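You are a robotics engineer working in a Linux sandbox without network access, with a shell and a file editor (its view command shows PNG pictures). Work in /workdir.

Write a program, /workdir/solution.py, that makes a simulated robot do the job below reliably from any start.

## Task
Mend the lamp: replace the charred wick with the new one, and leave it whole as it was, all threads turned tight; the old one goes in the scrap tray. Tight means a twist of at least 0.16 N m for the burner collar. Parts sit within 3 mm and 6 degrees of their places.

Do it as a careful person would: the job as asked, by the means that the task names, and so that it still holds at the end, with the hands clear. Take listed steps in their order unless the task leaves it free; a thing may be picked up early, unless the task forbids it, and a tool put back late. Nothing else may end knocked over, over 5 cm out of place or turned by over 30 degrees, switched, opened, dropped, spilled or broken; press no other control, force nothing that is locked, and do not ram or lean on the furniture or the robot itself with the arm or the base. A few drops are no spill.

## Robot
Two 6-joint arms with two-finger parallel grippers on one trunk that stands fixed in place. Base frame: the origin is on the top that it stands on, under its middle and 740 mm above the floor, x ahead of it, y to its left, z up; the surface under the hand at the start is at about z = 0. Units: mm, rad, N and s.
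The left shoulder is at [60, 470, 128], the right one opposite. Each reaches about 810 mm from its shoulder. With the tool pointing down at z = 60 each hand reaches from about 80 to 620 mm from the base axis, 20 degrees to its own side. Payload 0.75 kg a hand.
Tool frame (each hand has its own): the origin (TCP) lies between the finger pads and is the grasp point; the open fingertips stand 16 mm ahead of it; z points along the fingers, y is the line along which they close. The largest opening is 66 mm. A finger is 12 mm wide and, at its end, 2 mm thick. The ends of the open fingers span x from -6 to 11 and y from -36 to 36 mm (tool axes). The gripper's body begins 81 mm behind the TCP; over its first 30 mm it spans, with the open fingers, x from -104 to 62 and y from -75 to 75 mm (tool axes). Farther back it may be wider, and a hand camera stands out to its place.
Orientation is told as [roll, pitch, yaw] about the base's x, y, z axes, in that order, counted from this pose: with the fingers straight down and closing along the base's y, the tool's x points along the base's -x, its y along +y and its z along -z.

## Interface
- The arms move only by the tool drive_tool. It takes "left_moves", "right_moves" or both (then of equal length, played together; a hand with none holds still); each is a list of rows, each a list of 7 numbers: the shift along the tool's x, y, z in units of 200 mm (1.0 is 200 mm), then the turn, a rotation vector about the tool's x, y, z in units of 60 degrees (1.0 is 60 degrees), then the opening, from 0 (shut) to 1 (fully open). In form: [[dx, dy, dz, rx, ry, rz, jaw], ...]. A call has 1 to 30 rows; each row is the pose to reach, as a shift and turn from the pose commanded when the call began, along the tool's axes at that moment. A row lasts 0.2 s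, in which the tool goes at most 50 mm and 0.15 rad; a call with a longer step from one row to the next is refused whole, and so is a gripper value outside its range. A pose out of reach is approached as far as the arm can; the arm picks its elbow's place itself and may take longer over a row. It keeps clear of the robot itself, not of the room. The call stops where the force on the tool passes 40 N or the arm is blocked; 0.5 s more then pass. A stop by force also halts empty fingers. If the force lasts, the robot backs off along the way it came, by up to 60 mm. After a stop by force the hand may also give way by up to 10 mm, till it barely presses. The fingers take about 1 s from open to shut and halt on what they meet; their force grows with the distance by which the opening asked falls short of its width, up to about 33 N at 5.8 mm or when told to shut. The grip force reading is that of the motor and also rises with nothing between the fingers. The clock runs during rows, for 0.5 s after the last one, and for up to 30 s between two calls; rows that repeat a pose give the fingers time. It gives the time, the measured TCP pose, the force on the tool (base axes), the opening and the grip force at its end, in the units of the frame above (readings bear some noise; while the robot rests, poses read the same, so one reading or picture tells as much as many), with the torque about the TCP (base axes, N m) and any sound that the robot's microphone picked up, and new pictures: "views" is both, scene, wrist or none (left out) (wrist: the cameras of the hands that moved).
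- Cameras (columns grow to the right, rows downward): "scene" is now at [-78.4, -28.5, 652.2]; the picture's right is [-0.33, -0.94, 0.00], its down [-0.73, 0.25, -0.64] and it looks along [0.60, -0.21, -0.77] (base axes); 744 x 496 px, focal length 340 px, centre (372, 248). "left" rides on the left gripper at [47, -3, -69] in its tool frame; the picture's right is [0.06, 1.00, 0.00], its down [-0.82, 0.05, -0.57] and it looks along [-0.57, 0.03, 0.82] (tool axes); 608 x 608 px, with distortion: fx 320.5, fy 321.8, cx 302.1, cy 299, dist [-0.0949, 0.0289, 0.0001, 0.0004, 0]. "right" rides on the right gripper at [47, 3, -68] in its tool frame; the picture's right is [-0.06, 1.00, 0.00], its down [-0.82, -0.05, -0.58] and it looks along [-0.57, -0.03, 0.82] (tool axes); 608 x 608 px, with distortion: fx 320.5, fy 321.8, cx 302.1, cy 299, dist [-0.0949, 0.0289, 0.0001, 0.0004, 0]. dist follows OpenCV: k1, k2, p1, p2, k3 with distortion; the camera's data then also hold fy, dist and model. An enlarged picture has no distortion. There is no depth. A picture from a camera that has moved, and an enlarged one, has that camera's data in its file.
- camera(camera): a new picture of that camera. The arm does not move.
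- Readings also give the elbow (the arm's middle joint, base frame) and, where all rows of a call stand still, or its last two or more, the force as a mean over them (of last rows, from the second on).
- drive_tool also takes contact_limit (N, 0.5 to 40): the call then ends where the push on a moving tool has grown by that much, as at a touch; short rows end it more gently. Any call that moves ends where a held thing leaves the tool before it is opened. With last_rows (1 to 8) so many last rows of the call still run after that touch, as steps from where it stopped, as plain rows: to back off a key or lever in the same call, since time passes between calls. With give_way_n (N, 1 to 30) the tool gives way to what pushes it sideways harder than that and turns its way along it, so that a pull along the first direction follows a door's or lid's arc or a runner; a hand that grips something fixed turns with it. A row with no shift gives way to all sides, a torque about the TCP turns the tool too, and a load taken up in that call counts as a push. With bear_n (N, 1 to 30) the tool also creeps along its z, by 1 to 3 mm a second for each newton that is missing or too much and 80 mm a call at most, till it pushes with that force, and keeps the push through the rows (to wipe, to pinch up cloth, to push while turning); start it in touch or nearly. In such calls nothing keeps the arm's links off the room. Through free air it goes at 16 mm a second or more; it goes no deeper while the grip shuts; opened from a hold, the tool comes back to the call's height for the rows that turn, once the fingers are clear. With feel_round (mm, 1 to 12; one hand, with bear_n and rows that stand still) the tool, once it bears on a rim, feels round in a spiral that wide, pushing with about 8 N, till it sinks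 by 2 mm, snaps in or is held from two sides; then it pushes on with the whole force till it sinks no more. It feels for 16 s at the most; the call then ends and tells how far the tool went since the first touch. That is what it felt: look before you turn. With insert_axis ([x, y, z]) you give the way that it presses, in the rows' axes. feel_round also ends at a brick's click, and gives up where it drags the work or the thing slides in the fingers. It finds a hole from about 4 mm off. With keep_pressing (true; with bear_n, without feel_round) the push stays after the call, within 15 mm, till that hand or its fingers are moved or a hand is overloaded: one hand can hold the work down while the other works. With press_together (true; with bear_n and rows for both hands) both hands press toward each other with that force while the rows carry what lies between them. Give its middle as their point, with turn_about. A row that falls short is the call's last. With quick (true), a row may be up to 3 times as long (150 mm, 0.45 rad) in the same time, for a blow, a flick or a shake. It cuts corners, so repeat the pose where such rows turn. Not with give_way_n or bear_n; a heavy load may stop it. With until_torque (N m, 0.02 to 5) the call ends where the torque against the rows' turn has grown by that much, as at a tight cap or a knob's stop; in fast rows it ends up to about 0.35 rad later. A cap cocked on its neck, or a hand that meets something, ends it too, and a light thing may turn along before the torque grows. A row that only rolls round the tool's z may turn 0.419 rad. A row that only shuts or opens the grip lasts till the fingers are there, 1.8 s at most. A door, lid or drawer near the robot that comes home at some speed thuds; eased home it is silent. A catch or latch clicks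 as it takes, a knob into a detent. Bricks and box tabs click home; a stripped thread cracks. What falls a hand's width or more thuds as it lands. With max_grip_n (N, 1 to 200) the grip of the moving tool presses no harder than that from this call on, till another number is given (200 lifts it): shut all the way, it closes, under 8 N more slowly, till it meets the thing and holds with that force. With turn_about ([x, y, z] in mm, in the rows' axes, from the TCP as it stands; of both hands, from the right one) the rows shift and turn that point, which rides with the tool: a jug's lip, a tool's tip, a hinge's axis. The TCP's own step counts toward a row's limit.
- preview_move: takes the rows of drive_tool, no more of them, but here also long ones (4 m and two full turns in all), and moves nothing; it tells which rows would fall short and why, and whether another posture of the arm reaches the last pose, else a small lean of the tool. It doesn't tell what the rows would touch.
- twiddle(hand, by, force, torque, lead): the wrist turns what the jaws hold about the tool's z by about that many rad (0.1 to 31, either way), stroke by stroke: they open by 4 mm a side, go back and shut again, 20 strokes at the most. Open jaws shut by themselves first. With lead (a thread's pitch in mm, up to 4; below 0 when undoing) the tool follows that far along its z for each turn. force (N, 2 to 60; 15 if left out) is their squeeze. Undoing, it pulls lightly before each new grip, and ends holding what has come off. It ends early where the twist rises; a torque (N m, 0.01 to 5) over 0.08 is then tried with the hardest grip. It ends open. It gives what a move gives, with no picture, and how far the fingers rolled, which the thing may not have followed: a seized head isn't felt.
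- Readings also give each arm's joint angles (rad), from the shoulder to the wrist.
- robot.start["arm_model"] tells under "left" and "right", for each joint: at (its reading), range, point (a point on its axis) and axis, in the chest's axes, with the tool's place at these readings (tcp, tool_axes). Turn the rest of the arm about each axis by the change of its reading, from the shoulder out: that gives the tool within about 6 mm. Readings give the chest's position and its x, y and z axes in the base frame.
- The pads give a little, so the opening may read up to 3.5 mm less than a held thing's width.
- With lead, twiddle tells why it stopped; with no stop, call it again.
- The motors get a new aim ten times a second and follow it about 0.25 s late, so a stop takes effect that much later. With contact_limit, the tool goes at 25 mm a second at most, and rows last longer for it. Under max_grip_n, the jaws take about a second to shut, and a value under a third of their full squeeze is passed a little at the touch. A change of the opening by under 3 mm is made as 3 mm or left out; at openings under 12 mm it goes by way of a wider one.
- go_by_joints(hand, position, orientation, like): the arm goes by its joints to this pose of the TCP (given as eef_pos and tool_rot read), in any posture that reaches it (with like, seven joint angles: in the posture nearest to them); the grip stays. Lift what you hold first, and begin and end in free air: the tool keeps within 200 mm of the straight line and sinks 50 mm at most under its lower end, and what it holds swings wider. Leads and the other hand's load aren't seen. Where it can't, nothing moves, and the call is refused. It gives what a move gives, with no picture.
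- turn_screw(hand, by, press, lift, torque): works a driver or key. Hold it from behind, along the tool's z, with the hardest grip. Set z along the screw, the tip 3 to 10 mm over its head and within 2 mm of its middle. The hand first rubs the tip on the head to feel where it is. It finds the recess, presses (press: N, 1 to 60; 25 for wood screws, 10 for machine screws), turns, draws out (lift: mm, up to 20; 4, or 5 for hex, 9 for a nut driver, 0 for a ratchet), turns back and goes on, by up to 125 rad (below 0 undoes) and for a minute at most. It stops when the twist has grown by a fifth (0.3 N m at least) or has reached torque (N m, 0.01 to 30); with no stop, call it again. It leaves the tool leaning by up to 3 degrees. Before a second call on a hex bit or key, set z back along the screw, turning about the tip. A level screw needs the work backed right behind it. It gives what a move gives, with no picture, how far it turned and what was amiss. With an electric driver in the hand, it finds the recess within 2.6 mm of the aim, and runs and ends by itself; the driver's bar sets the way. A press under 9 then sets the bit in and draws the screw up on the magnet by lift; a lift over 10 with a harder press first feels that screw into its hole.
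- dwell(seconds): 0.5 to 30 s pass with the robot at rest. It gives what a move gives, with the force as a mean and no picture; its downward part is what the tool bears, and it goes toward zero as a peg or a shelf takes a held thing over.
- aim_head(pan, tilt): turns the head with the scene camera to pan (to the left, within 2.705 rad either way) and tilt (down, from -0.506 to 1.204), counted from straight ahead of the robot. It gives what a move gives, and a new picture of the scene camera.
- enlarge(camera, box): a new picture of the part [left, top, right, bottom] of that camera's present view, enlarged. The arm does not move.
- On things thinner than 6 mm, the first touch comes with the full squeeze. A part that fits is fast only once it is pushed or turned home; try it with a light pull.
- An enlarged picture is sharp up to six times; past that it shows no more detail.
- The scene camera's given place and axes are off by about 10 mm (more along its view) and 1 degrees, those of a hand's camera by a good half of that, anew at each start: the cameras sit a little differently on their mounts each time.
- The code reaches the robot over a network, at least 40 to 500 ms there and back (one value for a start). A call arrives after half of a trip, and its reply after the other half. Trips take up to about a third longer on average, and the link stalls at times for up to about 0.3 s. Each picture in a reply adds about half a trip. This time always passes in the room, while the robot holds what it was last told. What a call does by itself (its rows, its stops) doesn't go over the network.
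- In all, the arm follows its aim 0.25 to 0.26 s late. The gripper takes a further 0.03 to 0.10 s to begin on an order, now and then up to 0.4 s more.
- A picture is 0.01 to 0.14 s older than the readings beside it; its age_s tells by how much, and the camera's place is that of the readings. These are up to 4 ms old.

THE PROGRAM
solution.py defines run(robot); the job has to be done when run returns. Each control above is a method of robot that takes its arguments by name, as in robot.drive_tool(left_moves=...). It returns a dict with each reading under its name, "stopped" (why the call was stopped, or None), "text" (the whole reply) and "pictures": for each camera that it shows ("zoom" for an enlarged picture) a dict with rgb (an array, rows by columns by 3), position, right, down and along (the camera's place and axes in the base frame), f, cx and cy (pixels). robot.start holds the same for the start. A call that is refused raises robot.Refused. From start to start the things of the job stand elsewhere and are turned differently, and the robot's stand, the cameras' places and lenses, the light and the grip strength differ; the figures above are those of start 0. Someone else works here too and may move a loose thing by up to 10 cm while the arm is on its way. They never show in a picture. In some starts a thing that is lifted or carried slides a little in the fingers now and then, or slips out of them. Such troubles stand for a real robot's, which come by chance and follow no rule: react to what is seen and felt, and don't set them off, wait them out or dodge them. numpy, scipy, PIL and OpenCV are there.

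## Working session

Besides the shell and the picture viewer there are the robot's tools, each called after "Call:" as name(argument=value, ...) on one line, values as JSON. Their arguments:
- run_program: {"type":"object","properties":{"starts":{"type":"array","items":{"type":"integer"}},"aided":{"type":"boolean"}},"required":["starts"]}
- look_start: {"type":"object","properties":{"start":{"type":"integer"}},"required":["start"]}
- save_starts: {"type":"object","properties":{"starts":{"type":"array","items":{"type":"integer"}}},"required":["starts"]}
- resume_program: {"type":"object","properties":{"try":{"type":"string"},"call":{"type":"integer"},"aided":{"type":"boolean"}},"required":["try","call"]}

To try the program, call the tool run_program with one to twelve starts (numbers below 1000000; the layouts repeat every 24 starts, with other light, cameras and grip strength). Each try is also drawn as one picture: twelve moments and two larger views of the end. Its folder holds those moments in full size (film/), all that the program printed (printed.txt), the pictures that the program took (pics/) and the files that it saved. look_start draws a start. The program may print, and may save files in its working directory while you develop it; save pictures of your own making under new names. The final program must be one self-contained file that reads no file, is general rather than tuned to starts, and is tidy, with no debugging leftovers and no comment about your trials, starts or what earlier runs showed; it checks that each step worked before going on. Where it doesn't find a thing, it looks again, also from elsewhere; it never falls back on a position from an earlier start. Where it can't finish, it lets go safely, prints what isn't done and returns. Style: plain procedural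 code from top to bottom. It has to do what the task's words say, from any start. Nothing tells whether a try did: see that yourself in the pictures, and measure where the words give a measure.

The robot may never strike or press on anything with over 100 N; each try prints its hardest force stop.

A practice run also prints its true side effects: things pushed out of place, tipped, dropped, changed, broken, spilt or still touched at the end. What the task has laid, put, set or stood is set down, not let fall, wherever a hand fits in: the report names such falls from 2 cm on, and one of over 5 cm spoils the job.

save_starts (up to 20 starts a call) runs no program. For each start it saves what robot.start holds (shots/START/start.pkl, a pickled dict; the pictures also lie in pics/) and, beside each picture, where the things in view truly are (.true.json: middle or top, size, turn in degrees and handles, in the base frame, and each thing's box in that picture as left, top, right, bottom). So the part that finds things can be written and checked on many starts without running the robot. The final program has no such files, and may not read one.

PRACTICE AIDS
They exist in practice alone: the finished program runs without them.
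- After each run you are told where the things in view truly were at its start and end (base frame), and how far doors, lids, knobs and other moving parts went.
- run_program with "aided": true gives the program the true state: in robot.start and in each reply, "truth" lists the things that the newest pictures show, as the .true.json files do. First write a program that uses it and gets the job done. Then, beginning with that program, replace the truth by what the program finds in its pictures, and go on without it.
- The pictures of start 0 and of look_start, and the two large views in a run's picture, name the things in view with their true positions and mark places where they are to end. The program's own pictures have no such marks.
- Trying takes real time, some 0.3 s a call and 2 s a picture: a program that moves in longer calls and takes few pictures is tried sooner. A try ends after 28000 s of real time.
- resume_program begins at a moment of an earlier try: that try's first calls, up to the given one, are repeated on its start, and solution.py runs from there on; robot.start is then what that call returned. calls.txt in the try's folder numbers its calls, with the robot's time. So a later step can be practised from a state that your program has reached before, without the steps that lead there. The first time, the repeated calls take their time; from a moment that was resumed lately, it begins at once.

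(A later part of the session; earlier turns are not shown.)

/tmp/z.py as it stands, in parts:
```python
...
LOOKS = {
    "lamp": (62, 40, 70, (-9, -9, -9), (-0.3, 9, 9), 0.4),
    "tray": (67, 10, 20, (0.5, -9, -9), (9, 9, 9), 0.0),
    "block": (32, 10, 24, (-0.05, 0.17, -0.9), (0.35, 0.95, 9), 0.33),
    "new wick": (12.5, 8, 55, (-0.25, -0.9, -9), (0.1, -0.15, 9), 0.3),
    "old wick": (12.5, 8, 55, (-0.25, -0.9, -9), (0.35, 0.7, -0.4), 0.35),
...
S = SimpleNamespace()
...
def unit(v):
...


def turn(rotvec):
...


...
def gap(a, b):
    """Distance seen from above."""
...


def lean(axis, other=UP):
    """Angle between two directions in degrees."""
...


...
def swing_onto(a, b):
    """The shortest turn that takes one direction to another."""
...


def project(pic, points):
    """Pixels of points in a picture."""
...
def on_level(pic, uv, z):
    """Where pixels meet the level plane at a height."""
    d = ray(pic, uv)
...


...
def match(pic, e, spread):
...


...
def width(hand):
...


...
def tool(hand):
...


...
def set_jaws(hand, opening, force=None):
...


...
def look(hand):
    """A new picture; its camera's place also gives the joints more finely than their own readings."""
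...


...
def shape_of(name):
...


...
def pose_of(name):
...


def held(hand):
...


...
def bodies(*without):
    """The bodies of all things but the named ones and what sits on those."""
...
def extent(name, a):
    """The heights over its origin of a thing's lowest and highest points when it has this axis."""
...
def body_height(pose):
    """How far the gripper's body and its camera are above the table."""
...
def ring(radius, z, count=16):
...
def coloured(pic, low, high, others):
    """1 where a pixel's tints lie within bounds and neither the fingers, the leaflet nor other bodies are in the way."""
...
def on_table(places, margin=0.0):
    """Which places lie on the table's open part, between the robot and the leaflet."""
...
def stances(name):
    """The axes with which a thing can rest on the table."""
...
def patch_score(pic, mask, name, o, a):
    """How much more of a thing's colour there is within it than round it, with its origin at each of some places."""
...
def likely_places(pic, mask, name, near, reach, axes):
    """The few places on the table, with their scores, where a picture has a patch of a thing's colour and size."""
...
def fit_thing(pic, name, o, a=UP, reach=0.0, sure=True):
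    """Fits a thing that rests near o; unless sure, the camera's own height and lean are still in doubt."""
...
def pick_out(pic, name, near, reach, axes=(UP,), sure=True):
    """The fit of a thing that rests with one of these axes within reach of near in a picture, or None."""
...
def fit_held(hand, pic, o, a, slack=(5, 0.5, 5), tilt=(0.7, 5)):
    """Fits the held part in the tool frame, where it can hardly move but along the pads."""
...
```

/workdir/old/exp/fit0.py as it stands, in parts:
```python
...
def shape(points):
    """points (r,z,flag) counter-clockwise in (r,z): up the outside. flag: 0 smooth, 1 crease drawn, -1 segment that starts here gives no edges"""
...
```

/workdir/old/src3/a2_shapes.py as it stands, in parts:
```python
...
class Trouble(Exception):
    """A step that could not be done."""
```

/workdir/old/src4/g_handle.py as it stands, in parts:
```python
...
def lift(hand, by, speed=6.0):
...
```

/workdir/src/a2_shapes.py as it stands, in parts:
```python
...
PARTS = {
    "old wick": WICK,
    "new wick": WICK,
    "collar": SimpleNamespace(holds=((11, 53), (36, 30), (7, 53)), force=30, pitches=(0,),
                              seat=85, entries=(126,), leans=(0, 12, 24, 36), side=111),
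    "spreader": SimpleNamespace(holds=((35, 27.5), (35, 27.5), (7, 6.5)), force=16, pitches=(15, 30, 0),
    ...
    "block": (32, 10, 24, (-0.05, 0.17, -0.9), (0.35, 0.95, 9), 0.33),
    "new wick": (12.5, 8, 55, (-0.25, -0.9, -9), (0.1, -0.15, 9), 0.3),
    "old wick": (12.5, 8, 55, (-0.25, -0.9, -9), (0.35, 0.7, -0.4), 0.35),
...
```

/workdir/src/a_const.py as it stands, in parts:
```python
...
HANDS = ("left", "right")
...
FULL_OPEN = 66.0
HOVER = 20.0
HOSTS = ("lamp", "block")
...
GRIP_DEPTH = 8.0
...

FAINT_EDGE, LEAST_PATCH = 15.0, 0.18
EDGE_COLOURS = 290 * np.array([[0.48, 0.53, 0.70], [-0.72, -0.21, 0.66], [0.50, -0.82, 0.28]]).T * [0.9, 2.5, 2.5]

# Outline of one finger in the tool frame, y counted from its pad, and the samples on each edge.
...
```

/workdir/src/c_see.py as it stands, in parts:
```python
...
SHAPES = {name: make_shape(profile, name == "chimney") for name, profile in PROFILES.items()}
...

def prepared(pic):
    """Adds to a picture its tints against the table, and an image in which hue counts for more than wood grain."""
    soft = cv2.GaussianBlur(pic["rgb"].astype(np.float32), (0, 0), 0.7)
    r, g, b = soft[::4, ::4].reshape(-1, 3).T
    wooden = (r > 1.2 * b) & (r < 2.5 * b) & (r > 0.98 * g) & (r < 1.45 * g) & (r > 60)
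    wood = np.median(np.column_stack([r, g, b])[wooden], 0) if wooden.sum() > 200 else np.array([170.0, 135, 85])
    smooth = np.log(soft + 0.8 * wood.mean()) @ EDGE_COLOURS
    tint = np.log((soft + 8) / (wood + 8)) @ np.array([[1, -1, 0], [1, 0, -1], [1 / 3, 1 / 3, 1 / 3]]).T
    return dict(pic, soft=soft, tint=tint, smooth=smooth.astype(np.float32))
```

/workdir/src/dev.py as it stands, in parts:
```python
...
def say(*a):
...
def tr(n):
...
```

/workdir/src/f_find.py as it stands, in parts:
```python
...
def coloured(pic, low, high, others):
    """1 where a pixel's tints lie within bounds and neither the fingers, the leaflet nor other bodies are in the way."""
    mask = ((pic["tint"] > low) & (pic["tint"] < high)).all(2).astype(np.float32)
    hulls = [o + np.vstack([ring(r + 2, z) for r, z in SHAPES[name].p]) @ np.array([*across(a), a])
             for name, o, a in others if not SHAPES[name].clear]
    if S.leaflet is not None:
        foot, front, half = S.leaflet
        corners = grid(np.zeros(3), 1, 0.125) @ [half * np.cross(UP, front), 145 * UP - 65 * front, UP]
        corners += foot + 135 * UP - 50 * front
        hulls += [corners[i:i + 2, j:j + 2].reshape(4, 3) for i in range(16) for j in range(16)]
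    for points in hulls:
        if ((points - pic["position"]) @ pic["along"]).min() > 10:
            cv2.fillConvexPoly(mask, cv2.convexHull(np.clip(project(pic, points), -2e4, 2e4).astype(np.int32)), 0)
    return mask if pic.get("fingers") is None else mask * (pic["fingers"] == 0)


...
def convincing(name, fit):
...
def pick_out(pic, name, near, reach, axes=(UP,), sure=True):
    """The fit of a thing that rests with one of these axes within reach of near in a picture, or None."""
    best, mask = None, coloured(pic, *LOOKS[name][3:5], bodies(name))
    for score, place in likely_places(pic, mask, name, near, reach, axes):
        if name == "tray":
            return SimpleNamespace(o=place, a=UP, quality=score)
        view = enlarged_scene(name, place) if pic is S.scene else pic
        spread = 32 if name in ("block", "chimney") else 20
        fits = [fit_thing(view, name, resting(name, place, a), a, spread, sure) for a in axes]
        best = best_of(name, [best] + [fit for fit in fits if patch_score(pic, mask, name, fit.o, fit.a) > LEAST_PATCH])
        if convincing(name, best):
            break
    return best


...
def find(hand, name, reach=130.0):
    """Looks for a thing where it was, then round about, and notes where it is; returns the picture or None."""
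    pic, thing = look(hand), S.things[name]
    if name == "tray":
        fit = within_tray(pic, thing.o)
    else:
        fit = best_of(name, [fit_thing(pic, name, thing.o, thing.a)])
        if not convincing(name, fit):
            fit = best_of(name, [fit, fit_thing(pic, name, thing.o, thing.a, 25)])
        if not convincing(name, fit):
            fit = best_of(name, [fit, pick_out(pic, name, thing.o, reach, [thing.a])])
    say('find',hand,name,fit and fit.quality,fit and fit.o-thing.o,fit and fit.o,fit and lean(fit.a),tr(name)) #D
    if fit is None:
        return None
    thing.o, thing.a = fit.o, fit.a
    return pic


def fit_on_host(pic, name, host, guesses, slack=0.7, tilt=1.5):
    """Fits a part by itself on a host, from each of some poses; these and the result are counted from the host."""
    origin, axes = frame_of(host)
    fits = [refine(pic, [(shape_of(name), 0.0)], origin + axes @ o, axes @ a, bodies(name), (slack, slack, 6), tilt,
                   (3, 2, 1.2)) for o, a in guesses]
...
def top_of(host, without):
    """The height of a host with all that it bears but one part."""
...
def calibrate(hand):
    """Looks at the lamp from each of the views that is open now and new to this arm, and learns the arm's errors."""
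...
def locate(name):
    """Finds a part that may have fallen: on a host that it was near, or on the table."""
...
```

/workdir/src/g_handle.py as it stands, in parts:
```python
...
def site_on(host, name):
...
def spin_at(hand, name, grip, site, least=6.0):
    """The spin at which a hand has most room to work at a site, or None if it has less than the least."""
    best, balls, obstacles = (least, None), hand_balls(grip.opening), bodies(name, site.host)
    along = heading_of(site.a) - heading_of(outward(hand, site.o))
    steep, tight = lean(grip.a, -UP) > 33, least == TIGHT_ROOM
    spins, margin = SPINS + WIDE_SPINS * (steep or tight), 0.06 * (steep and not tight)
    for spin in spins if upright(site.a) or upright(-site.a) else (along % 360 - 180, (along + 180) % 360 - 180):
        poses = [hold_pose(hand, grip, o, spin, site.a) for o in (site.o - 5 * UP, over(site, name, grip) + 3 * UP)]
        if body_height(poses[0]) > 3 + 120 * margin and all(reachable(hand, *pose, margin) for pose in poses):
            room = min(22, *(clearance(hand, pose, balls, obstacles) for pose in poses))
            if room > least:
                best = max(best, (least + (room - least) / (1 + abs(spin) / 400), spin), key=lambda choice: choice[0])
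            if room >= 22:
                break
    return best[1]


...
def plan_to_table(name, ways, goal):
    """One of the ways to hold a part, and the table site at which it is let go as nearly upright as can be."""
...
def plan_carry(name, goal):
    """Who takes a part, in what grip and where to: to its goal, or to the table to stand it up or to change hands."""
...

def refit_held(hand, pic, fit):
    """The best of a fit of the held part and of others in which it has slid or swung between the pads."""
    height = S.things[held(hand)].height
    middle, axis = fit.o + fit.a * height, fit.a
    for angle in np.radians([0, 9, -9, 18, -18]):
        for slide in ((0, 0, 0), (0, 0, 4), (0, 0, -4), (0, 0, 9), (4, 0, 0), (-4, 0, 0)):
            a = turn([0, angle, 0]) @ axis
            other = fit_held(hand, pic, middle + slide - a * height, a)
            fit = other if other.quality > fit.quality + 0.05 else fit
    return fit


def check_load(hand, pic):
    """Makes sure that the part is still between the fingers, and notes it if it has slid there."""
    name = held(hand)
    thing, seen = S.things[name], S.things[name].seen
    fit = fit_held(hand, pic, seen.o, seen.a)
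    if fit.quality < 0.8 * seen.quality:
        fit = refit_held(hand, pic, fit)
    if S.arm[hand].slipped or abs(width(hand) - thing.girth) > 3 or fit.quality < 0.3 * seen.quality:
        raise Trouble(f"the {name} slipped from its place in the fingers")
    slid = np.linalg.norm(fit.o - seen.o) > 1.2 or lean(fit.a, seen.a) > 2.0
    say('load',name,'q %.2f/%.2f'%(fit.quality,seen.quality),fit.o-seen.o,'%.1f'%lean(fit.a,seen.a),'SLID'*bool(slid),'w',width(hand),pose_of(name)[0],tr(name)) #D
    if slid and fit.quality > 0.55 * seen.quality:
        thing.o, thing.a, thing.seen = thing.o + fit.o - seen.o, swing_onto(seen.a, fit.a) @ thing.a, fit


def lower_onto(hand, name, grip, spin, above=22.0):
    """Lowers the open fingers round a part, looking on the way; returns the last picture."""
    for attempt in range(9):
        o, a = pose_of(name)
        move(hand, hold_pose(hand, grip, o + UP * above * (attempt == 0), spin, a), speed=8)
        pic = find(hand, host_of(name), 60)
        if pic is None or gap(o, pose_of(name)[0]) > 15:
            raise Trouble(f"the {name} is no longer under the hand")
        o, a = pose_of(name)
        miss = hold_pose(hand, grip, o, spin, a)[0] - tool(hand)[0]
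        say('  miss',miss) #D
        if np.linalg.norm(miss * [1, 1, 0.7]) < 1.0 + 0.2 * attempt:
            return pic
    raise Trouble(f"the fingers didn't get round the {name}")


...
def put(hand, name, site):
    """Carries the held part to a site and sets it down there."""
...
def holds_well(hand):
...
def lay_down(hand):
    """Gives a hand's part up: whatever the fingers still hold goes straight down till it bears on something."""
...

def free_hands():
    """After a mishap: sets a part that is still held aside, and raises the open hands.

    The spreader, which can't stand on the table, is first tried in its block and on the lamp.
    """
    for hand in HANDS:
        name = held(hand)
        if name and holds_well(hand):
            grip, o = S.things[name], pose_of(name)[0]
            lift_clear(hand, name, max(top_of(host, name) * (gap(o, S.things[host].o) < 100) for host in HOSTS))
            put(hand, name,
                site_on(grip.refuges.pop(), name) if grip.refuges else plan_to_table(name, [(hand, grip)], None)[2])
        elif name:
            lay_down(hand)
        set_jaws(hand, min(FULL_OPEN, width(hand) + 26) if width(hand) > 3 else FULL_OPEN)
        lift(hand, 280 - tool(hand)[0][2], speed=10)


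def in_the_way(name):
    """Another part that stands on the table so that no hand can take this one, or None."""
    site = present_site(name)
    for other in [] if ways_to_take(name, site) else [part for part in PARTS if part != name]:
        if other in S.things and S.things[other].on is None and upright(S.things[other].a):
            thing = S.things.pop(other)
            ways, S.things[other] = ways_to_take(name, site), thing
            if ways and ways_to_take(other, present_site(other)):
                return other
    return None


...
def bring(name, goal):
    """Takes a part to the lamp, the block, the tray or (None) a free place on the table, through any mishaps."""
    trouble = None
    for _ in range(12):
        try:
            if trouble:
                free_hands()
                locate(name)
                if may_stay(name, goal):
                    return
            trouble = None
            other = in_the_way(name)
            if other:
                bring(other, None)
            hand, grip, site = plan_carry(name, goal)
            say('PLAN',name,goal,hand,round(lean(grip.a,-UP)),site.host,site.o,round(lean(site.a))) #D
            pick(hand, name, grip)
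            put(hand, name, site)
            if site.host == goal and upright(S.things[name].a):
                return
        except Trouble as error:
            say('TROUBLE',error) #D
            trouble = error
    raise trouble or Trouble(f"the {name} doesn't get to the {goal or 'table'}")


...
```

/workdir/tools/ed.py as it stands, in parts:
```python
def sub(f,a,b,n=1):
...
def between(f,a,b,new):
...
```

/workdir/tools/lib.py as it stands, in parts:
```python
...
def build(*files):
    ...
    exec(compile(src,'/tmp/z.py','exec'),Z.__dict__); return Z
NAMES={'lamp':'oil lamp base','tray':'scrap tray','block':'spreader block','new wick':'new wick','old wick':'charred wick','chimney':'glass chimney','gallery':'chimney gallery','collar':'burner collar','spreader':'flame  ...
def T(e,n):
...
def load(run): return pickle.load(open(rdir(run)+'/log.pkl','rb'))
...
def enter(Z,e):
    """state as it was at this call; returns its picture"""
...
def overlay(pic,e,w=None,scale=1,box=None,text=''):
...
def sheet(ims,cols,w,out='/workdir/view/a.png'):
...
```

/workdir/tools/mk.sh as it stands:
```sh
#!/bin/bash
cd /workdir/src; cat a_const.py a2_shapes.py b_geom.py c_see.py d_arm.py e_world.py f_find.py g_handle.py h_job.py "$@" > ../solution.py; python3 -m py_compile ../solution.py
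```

View /workdir/view/a.png

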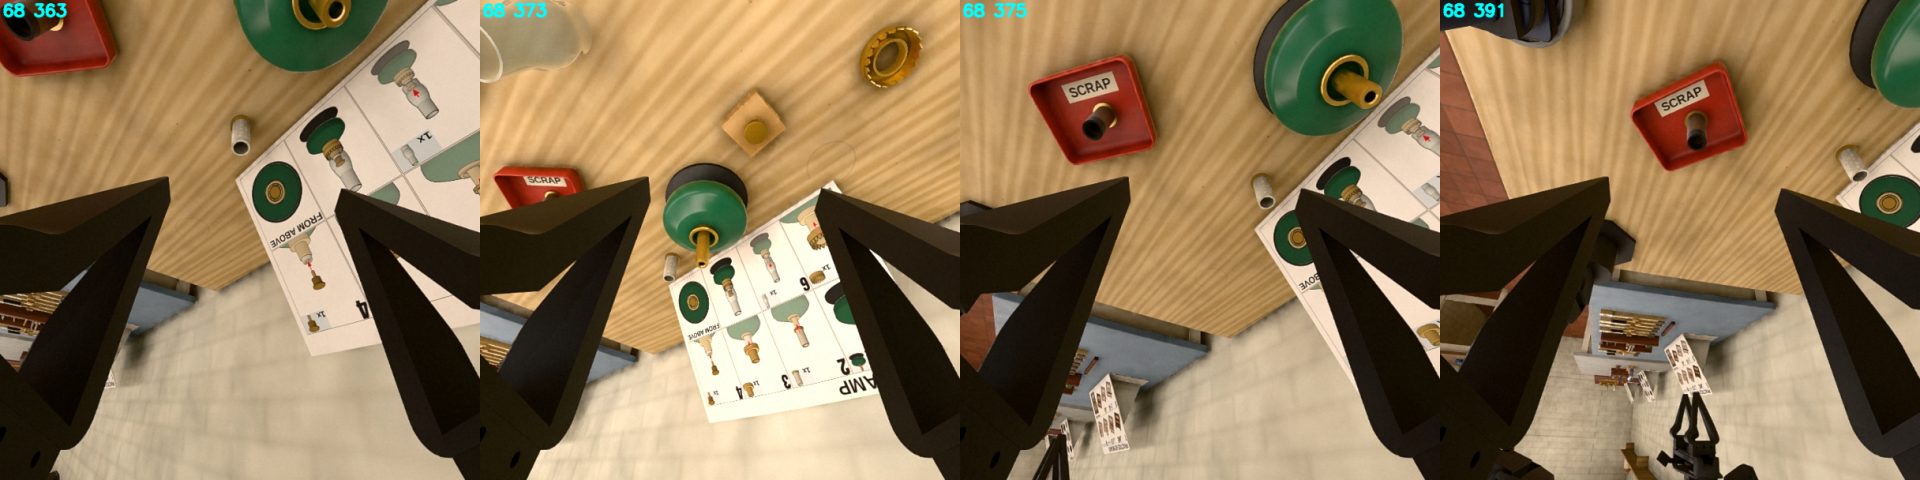

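```bash
cd /workdir/tools; cat lib.py | head -50; cat > /tmp/d2.py <<'EOF'
from lib import *
Z=build(); L=load('028_start68'); ims=[]
for k in (363,375,391,448):
    k-=1
    while not L[k]['pics']: k-=1
    pic=enter(Z,L[k]); n='new wick'
    m=Z.coloured(pic,*Z.LOOKS[n][3:5],Z.bodies(n)); m0=((pic['tint']>Z.LOOKS[n][3])&(pic['tint']<Z.LOOKS[n][4])).all(2)
    o=np.array([443.4,-108.9,0.]); uv=Z.project(pic,o+Z.UP*30).astype(int)
    print(k,Z.patch_score(pic,m,n,o,Z.UP),Z.patch_score(pic,m0.astype(np.float32),n,o,Z.UP),pic['tint'][uv[1],uv[0]].round(2),Z.on_table(o),Z.S.leaflet,Z.fit_thing(pic,n,o).quality,Z.likely_places(pic,m,n,o,200,Z.stances(n)))
    im=pic['rgb'].copy(); im[m0]=im[m0]*0.5+np.array([0,0,127]); im[m>0]=[255,0,255]; ims.append(im)
sheet(ims,4,480)
EOF
PYTHONPATH=$PYTHONPATH:. python3 /tmp/d2.py
```

```text
import sys,pickle,numpy as np,cv2,types,glob,copy
sys.path.insert(0,'/workdir/tools')
np.set_printoptions(suppress=True,precision=2,linewidth=200)
CORE=['a_const.py','a2_shapes.py','b_geom.py','c_see.py','d_arm.py','e_world.py','f_find.py']
def build(*files):
    import os
    files=files or [f for f in CORE+['g_handle.py','h_job.py'] if os.path.exists('/workdir/src/'+f)]
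    Z=types.ModuleType('Z')
    src=''.join(open('/workdir/src/'+f).read() for f in files)
    src=''.join(l for l in src.splitlines(True) if not l.rstrip().endswith('#D'))
    open('/tmp/z.py','w').write(src)
    exec(compile(src,'/tmp/z.py','exec'),Z.__dict__); return Z
NAMES={'lamp':'oil lamp base','tray':'scrap tray','block':'spreader block','new wick':'new wick','old wick':'charred wick','chimney':'glass chimney','gallery':'chimney gallery','collar':'burner collar','spreader':'flame spreader'}
def T(e,n):
    t=e['truth'].get(NAMES[n])
    return np.full(3,np.nan) if t is None else np.array([*t['centre'][:2],t['foot_top_z'][0]],float)
def rdir(run): return sorted(glob.glob(f'/workdir/runs/{run}*'))[-1]
def load(run): return pickle.load(open(rdir(run)+'/log.pkl','rb'))
def raw(e):
    c,p=next(iter(e['pics'].items())); return dict(p,rgb=cv2.imdecode(p['rgb'],1)) if p['rgb'].ndim<3 else p
def enter(Z,e):
    """state as it was at this call; returns its picture"""
    vars(Z.S).update(copy.deepcopy(e['S'])); Z.S.readings=e['state']; Z.S.scene=None
    if not e['pics']: return None
    h=e['kw'].get('camera','scene')
    if h=='scene': return Z.prepared(raw(e))
    pic=Z.in_world(h,raw(e)); Z.S.arm[h].q=pic['q']; return pic
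def overlay(pic,e,w=None,scale=1,box=None,text=''):
    im=cv2.resize(pic['rgb'],None,fx=scale,fy=scale,interpolation=cv2.INTER_CUBIC).copy()
    for i,(x,y) in enumerate(e['uv'] if e else []):
        c=(255,0,255) if w is None else ((0,255,0) if w[i]>.3 else (255,0,0))
        cv2.circle(im,(int(((x+.5)*scale-.5)*16),int(((y+.5)*scale-.5)*16)),14,c,-1,cv2.LINE_AA,4)
    if box is not None: im=im[int(box[1]*scale):int(box[3]*scale),int(box[0]*scale):int(box[2]*scale)].copy()
    cv2.putText(im,text,(3,20),0,.7,(0,255,255),2,cv2.LINE_AA)
    return im
def sheet(ims,cols,w,out='/workdir/view/a.png'):
    ims=[cv2.resize(i,(w,int(i.shape[0]*w/i.shape[1])),interpolation=cv2.INTER_AREA) for i in ims]
    H=max(i.shape[0] for i in ims); rows=(len(ims)+cols-1)//cols
    M=np.zeros((H*rows,w*cols,3),np.uint8)
    for k,i in enumerate(ims): M[(k//cols)*H:(k//cols)*H+i.shape[0],(k%cols)*w:(k%cols+1)*w]=i
    cv2.imwrite(out,M[...,::-1])
def shot(s):
    import json
    th={}
    for c in ('scene','left','right'):
        for t in json.load(open(f'/workdir/shots/{s}/pics/000_{c}.true.json'))['things']:
            if 'centre' in t: th[t['name']]=t
    return pickle.load(open(f'/workdir/shots/{s}/start.pkl','rb')),th
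362 0.0 0.0 [ 0.03  0.03 -0.1 ] True (array([510. ,  11.5,   0. ]), array([-1.  ,  0.03, -0.  ]), 224.41242741838698) 0.6574216152349333 []
374 0.5625 0.6041667 [-0.1  -0.29  0.09] True (array([510. ,  11.5,   0. ]), array([-1.  ,  0.03, -0.  ]), 224.41242741838698) 0.65540104229479 [(0.5669775009155273, array([ 456.4, -122.9,    0. ])), (0.43724632263183594, array([432.4, -98.9,   0. ]))]
390 0.35416663 0.5833334 [-0.08 -0.26  0.04] True (array([510. ,  11.5,   0. ]), array([-1.  ,  0.03, -0.  ]), 224.41242741838698) 0.6082580018682986 [(0.4889270067214966, array([ 453.4, -119.9,    0. ])), (0.2935802936553955, array([426.4, -98.9,   0. ]))]
447 0.6041667 0.6666666 [-0.09 -0.28  0.08] True (array([510. ,  11.5,   0. ]), array([-1.  ,  0.03, -0.  ]), 224.41242741838698) 0.654669162149035 [(0.5559331774711609, array([ 456.4, -122.9,    0. ])), (0.4246542155742645, array([432.4, -98.9,   0. ]))]
```

View /workdir/view/a.png

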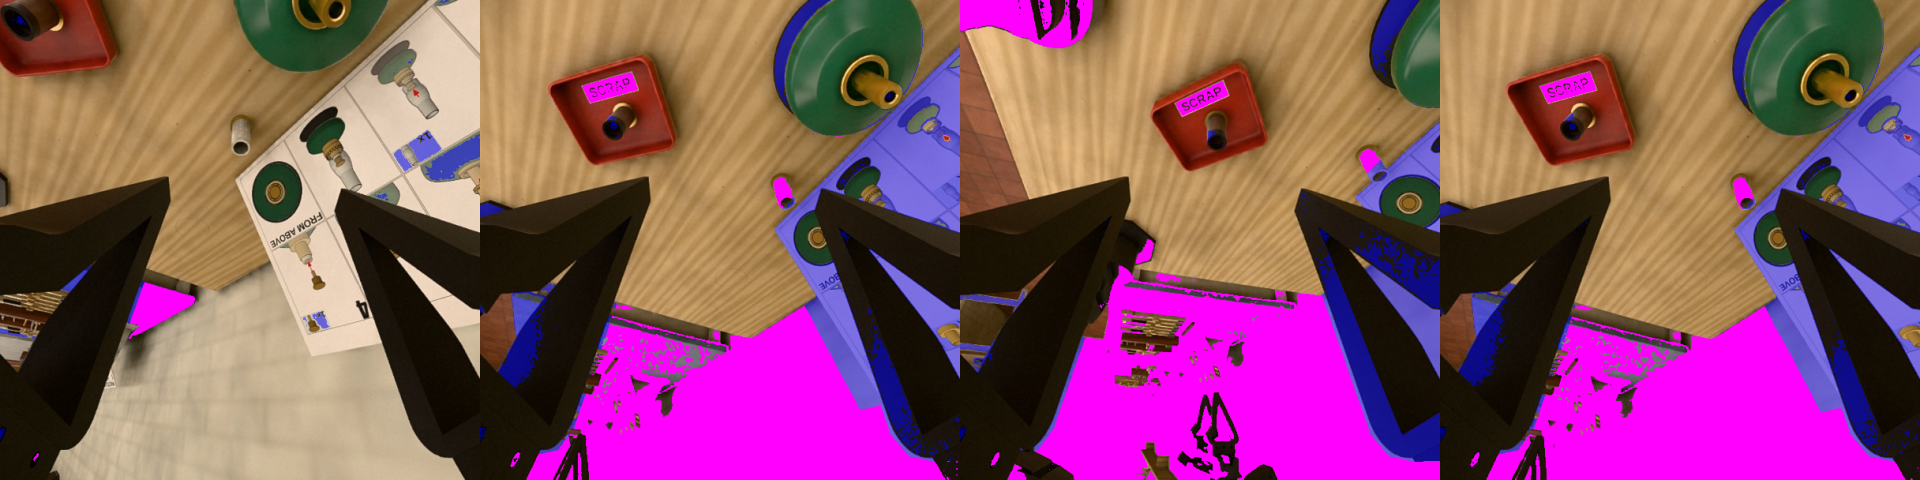

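```bash
cd /workdir/tools; cat > /tmp/q2.py <<'EOF'
import re,glob,numpy as np,collections
D=collections.defaultdict(list)
for f in glob.glob('/workdir/runs/02[4-8]*/say.txt'):
    for l in open(f):
        m=re.match(r'\[.*?\] (find \w+|survey|on host) (new wick|old wick|\w+) (\S+)',l)
        if m: D[(m[1].split()[0],m[2])].append(float(m[3]) if m[3]!='None' else -1)
for k in sorted(D):
    v=np.array(D[k]); ok=v[v>=0]; print(k,len(v),'none',(v<0).sum(),np.percentile(ok,[0,2,10,50,100]).round(2))
EOF
python3 /tmp/q2.py; awk -F'[][ ]' '$2>=585 && $2<=606' ../runs/028_start64/say.txt | grep -v "^\[[0-9 s]*\] host" | cut -c1-200
```

```text
('find', 'block') 120 none 13 [0.46 0.51 0.57 0.65 0.86]
('find', 'chimney') 105 none 2 [0.25 0.25 0.3  0.41 0.53]
('find', 'collar') 108 none 0 [0.55 0.59 0.62 0.66 0.75]
('find', 'gallery') 98 none 12 [0.55 0.56 0.59 0.66 0.77]
('find', 'lamp') 1049 none 0 [0.47 0.5  0.55 0.66 0.86]
('find', 'new wick') 97 none 3 [0.47 0.6  0.64 0.69 0.77]
('find', 'old wick') 33 none 0 [0.5  0.51 0.53 0.63 0.71]
('find', 'spreader') 58 none 11 [0.53 0.58 0.6  0.73 0.84]
('find', 'tray') 18 none 0 [1. 1. 1. 1. 1.]
('on', 'chimney') 32 none 0 [0.15 0.21 0.35 0.45 0.54]
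('on', 'collar') 275 none 0 [0.11 0.67 0.69 0.72 0.79]
('on', 'gallery') 67 none 0 [0.28 0.28 0.3  0.42 0.68]
('on', 'new wick') 17 none 0 [0.66 0.67 0.7  0.73 0.76]
('on', 'old wick') 8 none 0 [0.56 0.56 0.57 0.6  0.67]
('on', 'spreader') 48 none 0 [0.14 0.16 0.26 0.66 0.8 ]
('survey', 'block') 24 none 1 [0.69 0.69 0.7  0.73 0.83]
('survey', 'lamp') 24 none 0 [0.64 0.64 0.66 0.67 0.7 ]
('survey', 'new wick') 24 none 2 [0.53 0.54 0.55 0.66 0.7 ]
('survey', 'tray') 24 none 0 [0.66 0.67 0.68 0.78 1.58]
[585 897s] took chimney w 41.00 [ 38.  0. 109.] tight [-0.2 0.5 -0.3] 0.3 q 0.31 loose [-0.2 0.5 -0.3] 0.3 q 0.31 0.31 true [360 509   0] y-1 t0
[587 902s] load chimney q 0.14/0.31 [6.9 0.8 0.6] 1.0 SLID w 39.60 [361.3 499.8 48.7] true [357 509  21] y-4 t1
[589 909s] find left lamp 0.55 [ 0.2 -0.6 -0.8] [254.9 93.4 -0.6] 0.37 true [259 101   0] y-70 t0
[590 909s] load chimney q 0.18/0.31 [5.1 0.4 0. ] 0.4 SLID w 39.60 [255.5 93.6 178.1] true [261 102 152] y-72 t1
[592 913s] load chimney q 0.17/0.18 [-0.  0.2 0.7] 0.3  w 39.60 [254.4 91.4 168.8] true [261  96 144] y-73 t1
[592 913s] steer chimney 170.00 miss [ 0.1 -1.5 -0.3] [254.6 88.2 285.6] F [ 0.  0.1 -3.2] Tz 0.03 spin 2.3 lag 3 w 39.60 15.50
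[594 916s] load chimney q 0.17/0.18 [-0.1 0.3 0.4] 0.2  w 39.60 [254.2 92.6 162.6] true [261  97 138] y-72 t1
[594 916s] steer chimney 164.50 miss [-0.5 -0.3 -0.9] [254.6 89.1 279.4] F [ 1. -0.8 -1.4] Tz -0.02 spin 2.0 lag 6 w 39.60 15.80
[596 918s] load chimney q 0.16/0.18 [-0.4 0.  0.1] 0.2  w 39.60 [256.2 95. 162.4] true [262  99 138] y-72 t1
[596 918s] steer chimney 164.50 miss [ 1.8 2.4 -1. ] [256.3 91.4 279.3] F [-1.3 4. -4.8] Tz 0.02 spin 2.2 lag 3 w 39.60 15.80
[598 920s] load chimney q 0.16/0.18 [-0.3 0.  0.5] 0.0  w 39.60 [254.2 92.5 163.2] true [260  97 138] y-73 t1
[598 920s] steer chimney 164.50 miss [-0.3 0. -0.3] [253.9 89.3 280. ] F [ 1.7 0. -2.2] Tz 0.01 spin 2.1 lag 5 w 39.60 15.50
[600 923s] load chimney q 0.18/0.18 [-0.4 0.1 0.6] 0.1  w 39.60 [255.2 92.3 156.1] true [261  97 131] y-72 t1
[600 923s] steer chimney 157.00 miss [ 0.8 -0.5 0.1] [254.8 89.4 273. ] F [ 2.1 -3.1 0.7] Tz -0.02 spin 2.0 lag 6 w 39.60 15.50
[602 926s] load chimney q 0.15/0.18 [ 1.6 0. -0.2] 0.4 SLID w 39.50 [256.4 88.8 155.5] true [261  96 131] y-73 t1
[602 926s] steer chimney 145.06 miss [ 1.9 -3.7 10.7] [254.7 89.4 272.4] F [ 0. -2.6 8.1] Tz 0.04 spin 2.0 lag 5 w 39.50 15.40
[602 926s] TROUBLE the chimney sticks on its way down
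[604 927s] load chimney q 0.18/0.15 [0.6 0.1 0.8] 0.5  w 39.50 [255.9 89.8 155.1] true [262  96 131] y-73 t1
[606 930s] load chimney q 0.17/0.15 [1.1 0.5 0.4] 0.5 SLID w 39.50 [256.4 89. 181.7] true [262  95 157] y-73 t2
```

```bash
cd /workdir/tools; cat > /tmp/d3.py <<'EOF'
from lib import *
Z=build(); L=load('028_start64'); ims=[]
for k in (585,587,590,596):
    k-=1
    while not L[k]['pics']: k-=1
    pic=enter(Z,L[k+0]); h='left'
    if k==584: 
        S2=copy.deepcopy(L[k+1]['S']); Z.S.things=S2['things']
    t=Z.S.things['chimney']; seen=L[585]['S']['things']['chimney'].seen
    fs=[Z.fit_held(h,pic,seen.o-seen.a*s,seen.a) for s in range(-6,45,3)]
    print(k+1,' '.join('%.2f@%.0f'%(f.quality,-(f.o-seen.o)@seen.a) for f in fs))
    f=max(fs,key=lambda f:f.quality); ims.append(overlay(pic,f.edges,f.weights))
sheet(ims,4,480)
EOF
PYTHONPATH=$PYTHONPATH:. python3 /tmp/d3.py
```

```text
585 0.20@-6 0.19@-2 0.31@0 0.25@0 0.16@6 0.15@8 0.13@11 0.13@12 0.13@16 0.12@18 0.07@22 0.07@25 0.05@27 0.06@30 0.06@34 0.05@37 0.05@40
587 0.03@-5 0.06@-1 0.07@2 0.10@5 0.10@7 0.09@10 0.12@13 0.16@16 0.20@19 0.21@19 0.28@25 0.32@26 0.23@27 0.20@30 0.16@32 0.17@36 0.16@37
590 0.11@-6 0.11@-3 0.10@0 0.12@3 0.12@7 0.15@10 0.22@14 0.24@15 0.27@18 0.28@20 0.29@25 0.33@26 0.24@28 0.25@31 0.23@35 0.24@37 0.23@39
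596 0.10@-6 0.11@-3 0.11@1 0.12@3 0.13@7 0.16@9 0.22@14 0.26@16 0.28@18 0.30@20 0.31@25 0.33@26 0.23@27 0.25@31 0.24@35 0.24@37 0.21@39
```

View /workdir/view/a.png

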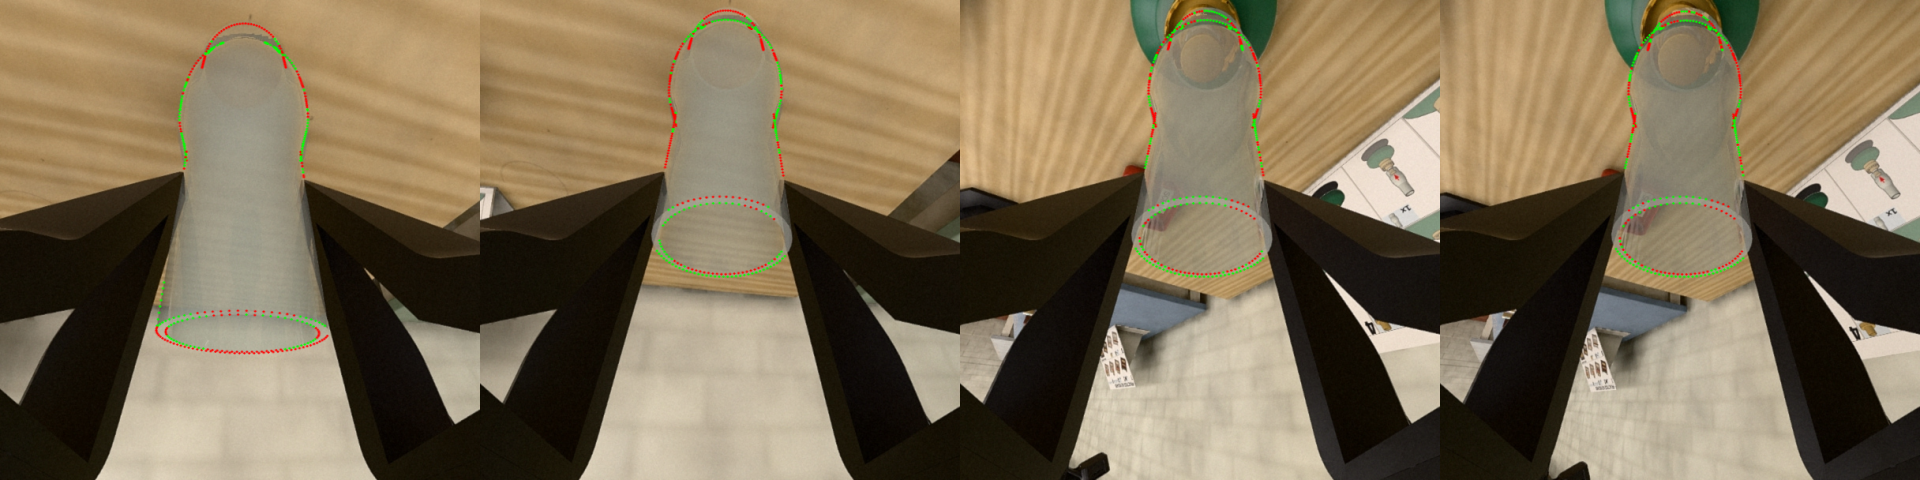

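```bash
cd /workdir/tools; cat > /tmp/e2.py <<'EOF'
from ed import *
between('c_see.py','def prepared(pic):',None,'''def prepared(pic):
    """Adds to a picture its tints against the table, and an image in which hue counts for more than wood grain."""
    soft = cv2.GaussianBlur(pic["rgb"].astype(np.float32), (0, 0), 0.7)
    pixels = np.argwhere(np.ones(soft[::4, ::4].shape[:2])) * 4
    colours = soft[tuple(pixels.T)]
    r, g, b = colours.T
    wooden = (r > 1.2 * b) & (r < 2.5 * b) & (r > 0.98 * g) & (r < 1.45 * g) & (r > 60)
    near = wooden & on_table(on_level(pic, pixels[:, ::-1], 0), 20)
    wood = next((np.median(colours[chosen], 0) for chosen in (near, wooden) if chosen.sum() > 200), USUAL_WOOD)
    smooth = np.log(soft + 0.8 * wood.mean()) @ EDGE_COLOURS
    tint = np.log((soft + 8) / (wood + 8)) @ np.array([[1, -1, 0], [1, 0, -1], [1 / 3, 1 / 3, 1 / 3]]).T
    return dict(pic, soft=soft, tint=tint, smooth=smooth.astype(np.float32))
''')
sub('a_const.py','FAINT_EDGE, LEAST_PATCH = 15.0, 0.18\n','FAINT_EDGE, LEAST_PATCH = 15.0, 0.18\nUSUAL_WOOD = np.array([170.0, 135.0, 85.0])\n')
sub('a2_shapes.py','(0.1, -0.15, 9), 0.3),','(0.1, -0.15, 9), 0.4),')
sub('f_find.py','for name, o, a in others if not SHAPES[name].clear]','for name, o, a in others if not SHAPES[name].clear or o[2] < 50]')
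sub('f_find.py','''        if convincing(name, best):
            break
    return best
''','''        if convincing(name, best) and name not in PARTS:
            break
    return best
''')
between('g_handle.py','def refit_held(hand, pic, fit):','def lower_onto','''def refit_held(hand, pic, fit):
    """The best of a fit of the held part and of others in which it has slid down or swung between the pads."""
    down, start = unit(pic["tool"][1][2] * [-1, 0, -1]), fit
    for slide in np.arange(3, min(45, SHAPES[shape_of(held(hand))].top / 2), 3):
        other = fit_held(hand, pic, start.o + down * slide, start.a)
        fit = other if other.quality > max(fit.quality, start.quality + 0.05) else fit
    height = ([0, 0, GRIP_DEPTH] - fit.o) @ fit.a
    middle, axis = fit.o + fit.a * height, fit.a
    for angle in np.radians([0, 9, -9, 18, -18]):
        for slide in ((0, 0, 0), (0, 0, 4), (0, 0, -4), (0, 0, 9), (4, 0, 0), (-4, 0, 0)):
            a = turn([0, angle, 0]) @ axis
            other = fit_held(hand, pic, middle + slide - a * height, a)
            fit = other if other.quality > fit.quality + 0.05 else fit
    return fit


def check_load(hand, pic):
    """Makes sure that the part is still between the fingers, and notes it if it has slid there."""
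    name = held(hand)
    thing, seen = S.things[name], S.things[name].seen
    fit = fit_held(hand, pic, seen.o, seen.a)
    if fit.quality < 0.8 * thing.clarity:
        fit = refit_held(hand, pic, fit)
    slid = np.linalg.norm(fit.o - seen.o) > 1.2 or lean(fit.a, seen.a) > 2.0
    say('load',name,'q %.2f/%.2f'%(fit.quality,thing.clarity),fit.o-seen.o,'%.1f'%lean(fit.a,seen.a),'SLID'*bool(slid),'w',width(hand),pose_of(name)[0],tr(name)) #D
    if S.arm[hand].slipped or abs(width(hand) - thing.girth) > 3 or fit.quality < 0.3 * thing.clarity:
        raise Trouble(f"the {name} slipped from its place in the fingers")
    if slid and fit.quality > 0.55 * thing.clarity:
        thing.o, thing.a, thing.seen = thing.o + fit.o - seen.o, swing_onto(seen.a, fit.a) @ thing.a, fit


''')
sub('g_handle.py','''    thing.o, thing.a = fit.o, fit.a


def lift_clear(hand, name, top):
    o, a = pose_of(name)
    lift(hand, top + HOVER - o[2] - extent(name, a)[0])
    check_load(hand, look(hand))
''','''    thing.o, thing.a, thing.clarity = fit.o, fit.a, thing.seen.quality


def lift_clear(hand, name, top):
    """Lifts the held part well over a height, and again if it has slid down meanwhile."""
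    for _ in range(3):
        o, a = pose_of(name)
        short = top + HOVER - o[2] - extent(name, a)[0]
        if short > 6:
            lift(hand, short)
            check_load(hand, look(hand))
''')
sub('g_handle.py','0.06 * (steep and not tight)','0.0 if tight else 0.06 if steep else 0.02')
sub('g_handle.py','body_height(poses[0]) > 3 + 120 * margin','body_height(poses[0]) > 3 + 120 * margin')
between('g_handle.py','def free_hands():','def in_the_way','''def free_hands():
    """After a mishap: sets a part that is still held aside, raises the open hands, and returns what was set aside.

    The spreader, which can't stand on the table, is first tried in its block and on the lamp.
    """
    set_aside = []
    for hand in HANDS:
        name = held(hand)
        if name and holds_well(hand):
            grip, o = S.things[name], pose_of(name)[0]
            lift_clear(hand, name, max(top_of(host, name) * (gap(o, S.things[host].o) < 100) for host in HOSTS))
            put(hand, name,
                site_on(grip.refuges.pop(), name) if grip.refuges else plan_to_table(name, [(hand, grip)], None)[2])
            set_aside.append(name)
        elif name:
            lay_down(hand)
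        set_jaws(hand, min(FULL_OPEN, width(hand) + 26) if width(hand) > 3 else FULL_OPEN)
        lift(hand, 280 - tool(hand)[0][2], speed=10)
    return set_aside


''')
sub('g_handle.py','''                free_hands()
                locate(name)
                if may_stay''','''                if name not in free_hands():
                    locate(name)
                if may_stay''')
sub('g_handle.py','''            hand, grip, site = plan_carry(name, goal)
''','''            calibrate(plan_carry(name, goal)[0])
            hand, grip, site = plan_carry(name, goal)
''')
EOF
PYTHONPATH=$PYTHONPATH:. python3 /tmp/e2.py; ./mk.sh dev.py ex.py; PYTHONPATH=$PYTHONPATH:. python3 /tmp/d2.py | cut -c1-60; cat p1.py | head -40; time python3 p1.py 2>&1 | tail -30 | cut -c1-200
```

```text
362 0.4583333 0.4583333 [-0.11 -0.37  0.18] True (array([510
374 0.5625 0.6041667 [-0.12 -0.36  0.16] True (array([510. ,
390 0.375 0.5625 [-0.11 -0.34  0.1 ] True (array([510. ,  11
447 0.5833333 0.5625 [-0.11 -0.36  0.15] True (array([510. ,
"""offline planning test: nominal plans for all layouts; p1.py fallen -> random fallen parts"""
from lib import *
import time
Z=build(); S=Z.S
def setup(s):
    d,th=shot(s); S.things={}; S.leaflet=None
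    S.arm={h:types.SimpleNamespace(errors=np.zeros(10),sights=[1]) for h in Z.HANDS}
    for n in ('lamp','tray','block','new wick'):
        t=th.get(NAMES[n]); Z.add_thing(n,Z.at(t['centre'],0) if t else [350,220,0] if n=='block' else [330,-220,0] if n=='tray' else [400,0,0])
    for n in ("old wick", "collar", "spreader", "gallery", "chimney"): Z.add_thing(n,Z.UP*Z.PARTS[n].seat,on='lamp')
    lf=th.get('lamp leaflet',dict(centre=[600,50],yaw=-90)); y=np.radians(lf['yaw']+90); front=-np.array([np.cos(y),np.sin(y),0])
    S.leaflet=(Z.at(lf['centre'],0)+front*96,front,220.)
    g=Z.grid(Z.TABLE_MIDDLE,600,20.).reshape(-1,3); ok=(np.abs(g[:,1])<500)&(g[:,0]>50)
    for n,r in (('lamp',120),('tray',130),('block',90),('new wick',60)): ok&=np.linalg.norm(g-S.things[n].o,axis=1)>r
    for h in Z.HANDS: ok&=np.linalg.norm(g-Z.at(Z.SHOULDER[h],0),axis=1)>200
    S.bare=g[ok]; S.main=min(Z.HANDS,key=lambda h:Z.gap(Z.SHOULDER[h],S.things['lamp'].o))
def bring(name,goal):
    out=[]
    for k in range(5):
        o=Z.in_the_way(name)
        if o: out.append('['+o+' '+bring(o,None)+']')
        src=Z.present_site(name)
        h,g,site=Z.plan_carry(name,goal)
        sp=[Z.spin_at(h,name,g,x,l) for x in (src,site) for l in (6,-1.)]
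        out.append('%s%d(%s,%s)%s'%(h[0],round(Z.lean(g.a,-Z.UP)),'%d'%sp[0] if sp[0] is not None else 'T%d'%sp[1],'%d'%sp[2],'' if Z.upright(site.a) else '/%d'%round(Z.lean(site.a))))
        if site.host in Z.HOSTS: Z.add_thing(name,Z.UP*Z.seat_of(name,site.host),on=site.host)
        else: o,a=Z.settled(name,site.o,site.a); Z.add_thing(name,o,a,site.host)
        if site.host==goal and Z.upright(S.things[name].a): return '>'.join(out)
    raise Z.Trouble('loop '+'>'.join(out))
if len(sys.argv)<2:
    for s in range(24):
        setup(s); t=time.time(); out=[]
        for _,n,g in Z.STEPS:
            try: out.append(bring(n,g))
            except Z.Trouble as e: out.append('FAIL '+n); break
        print(s,' '.join(out),'%.0fs'%(time.time()-t))
else:
    rng=np.random.default_rng(int(sys.argv[1])); import collections; res=collections.defaultdict(list)
    for it in range(int(sys.argv[2])):
        s=rng.integers(24); setup(s); k=rng.integers(10)
0 l20(0,0) l0(0,0) l15(0,0) l0(0,0) r15(0,0) r15(0,0) l0(0,0) l15(0,0) l0(0,0) l20(0,0) 0s
1 l20(0,0) l0(0,-85) l15(0,0) l0(0,30) r30(0,30) l0(0,0) l0(30,0) l15(0,0) l0(-85,0) l20(0,0) 0s
2 l20(0,0) l0(0,-30) l15(0,0) l0(0,0) r15(0,0) r15(0,0) l0(0,0) l15(0,0) l0(-30,0) l20(0,0) 0s
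3 l20(0,0) l0(0,0) l15(0,0) l0(0,-30) l0(0,0)>r0(0,0) l0(0,0) l0(-30,0) l15(0,0) l0(0,0) l20(0,0) 0s
4 l20(0,0) l0(0,0) l15(0,0) l0(0,0) l15(0,-30)>r0(30,0) l30(30,0) l0(0,0) l15(0,0) l0(0,0) l20(0,0) 0s
5 l20(0,0) l0(0,0) l15(0,0) l0(0,0) l30(0,0) l0(30,0) l0(0,0) l15(0,0) l0(0,0) l20(0,0) 0s
6 l20(0,0) l0(0,0) l15(0,0) l0(0,30) l30(0,30) l15(30,0) l0(30,0) l15(0,0) l0(0,0) l20(0,0) 0s
7 r20(0,0) r0(0,0) l30(0,30) r0(0,0) r0(0,0) r30(30,0) r0(0,0) l30(30,0) r0(0,0) r20(0,0) 0s
8 l20(0,0) l0(0,0) l15(0,0) l0(0,60) r15(0,0) l0(30,0) l0(60,0) l15(0,0) l0(0,0) l20(0,0) 0s
9 l20(0,0) l0(0,0) l15(0,0) l0(0,0) r30(0,30) l15(0,0) l0(0,0) l15(0,0) l0(0,0) l20(0,0) 0s
10 l20(0,0) l0(0,0) l15(0,-30) l0(0,0) l15(0,0)>r0(0,0) l0(0,0) l0(0,0) l15(-30,0) l0(0,0) l20(0,0) 0s
11 l20(0,0) l0(0,-30) l15(0,0) l0(0,30) r30(0,30) l15(0,0) l0(30,0) l15(0,0) l0(-30,0) l20(0,0) 0s
12 l20(0,0) l0(0,0) l15(0,0) l0(0,85) r30(0,30) l30(0,0) l0(85,0) l15(0,0) l0(0,0) l20(0,0) 0s
13 l20(0,0) l0(0,0) l15(0,0) l0(0,0) r30(0,30) r30(30,0) l0(0,0) l15(0,0) l0(0,0) l20(0,0) 0s
14 l20(0,0) l0(0,30) l15(0,0) l0(0,0) r15(0,0) r15(0,0) l0(0,0) l15(0,0) l0(30,0) l20(0,0) 0s
15 l20(0,0) l0(0,30) l15(0,0) l0(0,0) l30(0,0) l0(0,0) l0(0,0) l15(0,0) l0(30,0) l20(0,0) 0s
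16 l20(0,0) l0(0,-30) l15(0,0) l0(0,30) r30(0,30) l0(-85,0) l0(30,0) l15(0,0) l0(-30,0) l20(0,0) 0s
17 l20(0,0) l0(0,0) l15(0,-30) l0(0,30) l0(0,0)>r0(0,0) l0(0,0) l0(30,0) l15(-60,0) l0(0,0) l20(0,0) 0s
18 l20(0,0) l0(0,0) l15(0,0) l0(0,0) l15(0,0)>r0(0,0) l0(0,0) l0(0,0) l15(0,0) l0(0,0) l20(0,0) 0s
19 l20(0,0) l0(0,30) l15(0,-30) l0(0,30) r15(0,0) l0(0,0) l0(30,0) l15(-30,0) l0(30,0) l20(0,0) 0s
20 l20(0,0) l0(0,0) l15(0,0) l0(0,0) l15(0,0) r0(30,0)>l30(30,0) l0(0,0) l15(0,0) l0(0,0) l20(0,0) 0s
21 l20(0,0) l0(0,0) l15(0,-30) l0(0,0) l0(0,0) l0(0,0) l0(0,0) l15(-30,0) l0(0,0) l20(0,0) 0s
22 l20(0,0) l0(0,0) l15(0,0) l0(0,30) r15(0,0) l30(-85,0) l0(30,0) l15(0,0) l0(0,0) l20(0,0) 0s
23 l20(0,0) l0(0,0) l15(0,-30) l0(0,0) l0(0,0)>r0(0,0) l0(60,0) l0(0,0) l15(-30,0) l0(0,0) l20(0,0) 0s
real	0m9.786s
user	0m9.673s
sys	0m0.064s
```

```bash
cd /workdir/tools; cat > t13.py <<'EOF'
"""t13.py RUN: can pick_out find the things that stand in hand pictures?"""
from lib import *
import collections
Z=build(); rng=np.random.default_rng(0); R=collections.defaultdict(list); bad=[]
for d in sorted(glob.glob('/workdir/runs/%s*'%sys.argv[1]))[int(sys.argv[2])::2]:
    L=pickle.load(open(d+'/log.pkl','rb')); n_done=collections.Counter()
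    ks=[k for k,e in enumerate(L) if e['name']=='camera' and k>40]; rng.shuffle(ks)
    for k in ks[:110]:
        e=L[k]; th=e['S']['things']; pic=None
        for n,t in th.items():
            if t.on is not None or n=='tray' or n_done[n]>=5: continue
            if pic is None: pic=enter(Z,e)
            p=pic['tool'][0]
            if Z.gap(p,t.o)>150 or p[2]<90 or Z.gap(p,t.o)<25: continue
            uv=Z.project(pic,t.o+np.vstack([Z.ring(Z.LOOKS[n][0],z,8) for z in Z.LOOKS[n][1:3]])).astype(int)
            if uv.min()<5 or uv.max()>600 or pic['fingers'][uv[:,1],uv[:,0]].mean()>.2: continue
            n_done[n]+=1; a=rng.uniform(0,6.28); near=t.o+np.array([np.cos(a),np.sin(a),0])*rng.uniform(30,100)
            f=Z.pick_out(pic,n,near,130); m=Z.coloured(pic,*Z.LOOKS[n][3:5],Z.bodies(n))
            r='miss' if f is None else 'hit' if Z.gap(f.o,t.o)<20 else 'false'
            R[n].append((r,f and f.quality,Z.patch_score(pic,m,n,t.o,Z.UP)))
            if r!='hit': bad.append('%s:%d %s %s ps %.2f q %.2f'%(d.split('/')[-1],k+1,n,r,R[n][-1][2],Z.fit_thing(pic,n,t.o).quality))
for n,v in R.items(): print(n,dict(collections.Counter(x[0] for x in v)),'q',np.percentile([x[1] for x in v if x[0]=='hit'] or [0],[0,50]).round(2),'ps',np.percentile([x[2] for x in v],[0,20,50]).round(2))
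print('\n'.join(bad[:25]))
EOF
(python3 t13.py 028 0 > /tmp/o0 2>&1 & python3 t13.py 028 1 > /tmp/o1 2>&1; wait); cat /tmp/o0 /tmp/o1
```

```text
new wick {'hit': 7} q [0.58 0.68] ps [0.06 0.36 0.42]
block {'hit': 2, 'miss': 5} q [0.86 0.87] ps [0.   0.   0.02]
lamp {'hit': 3} q [0.64 0.69] ps [0.79 0.81 0.83]
028_start58:457 block miss ps 0.00 q 0.00
028_start58:475 block miss ps 0.00 q 0.00
028_start58:441 block miss ps 0.00 q 0.00
028_start65:409 block miss ps 0.02 q 0.68
028_start65:473 block miss ps 0.02 q 0.74
lamp {'hit': 2} q [0.71 0.74] ps [0.33 0.43 0.57]
new wick {'hit': 7, 'false': 1, 'miss': 1} q [0.67 0.69] ps [-0.08 -0.    0.27]
028_start66:285 new wick false ps -0.08 q 0.14
028_start68:438 new wick miss ps 0.02 q 0.18
```

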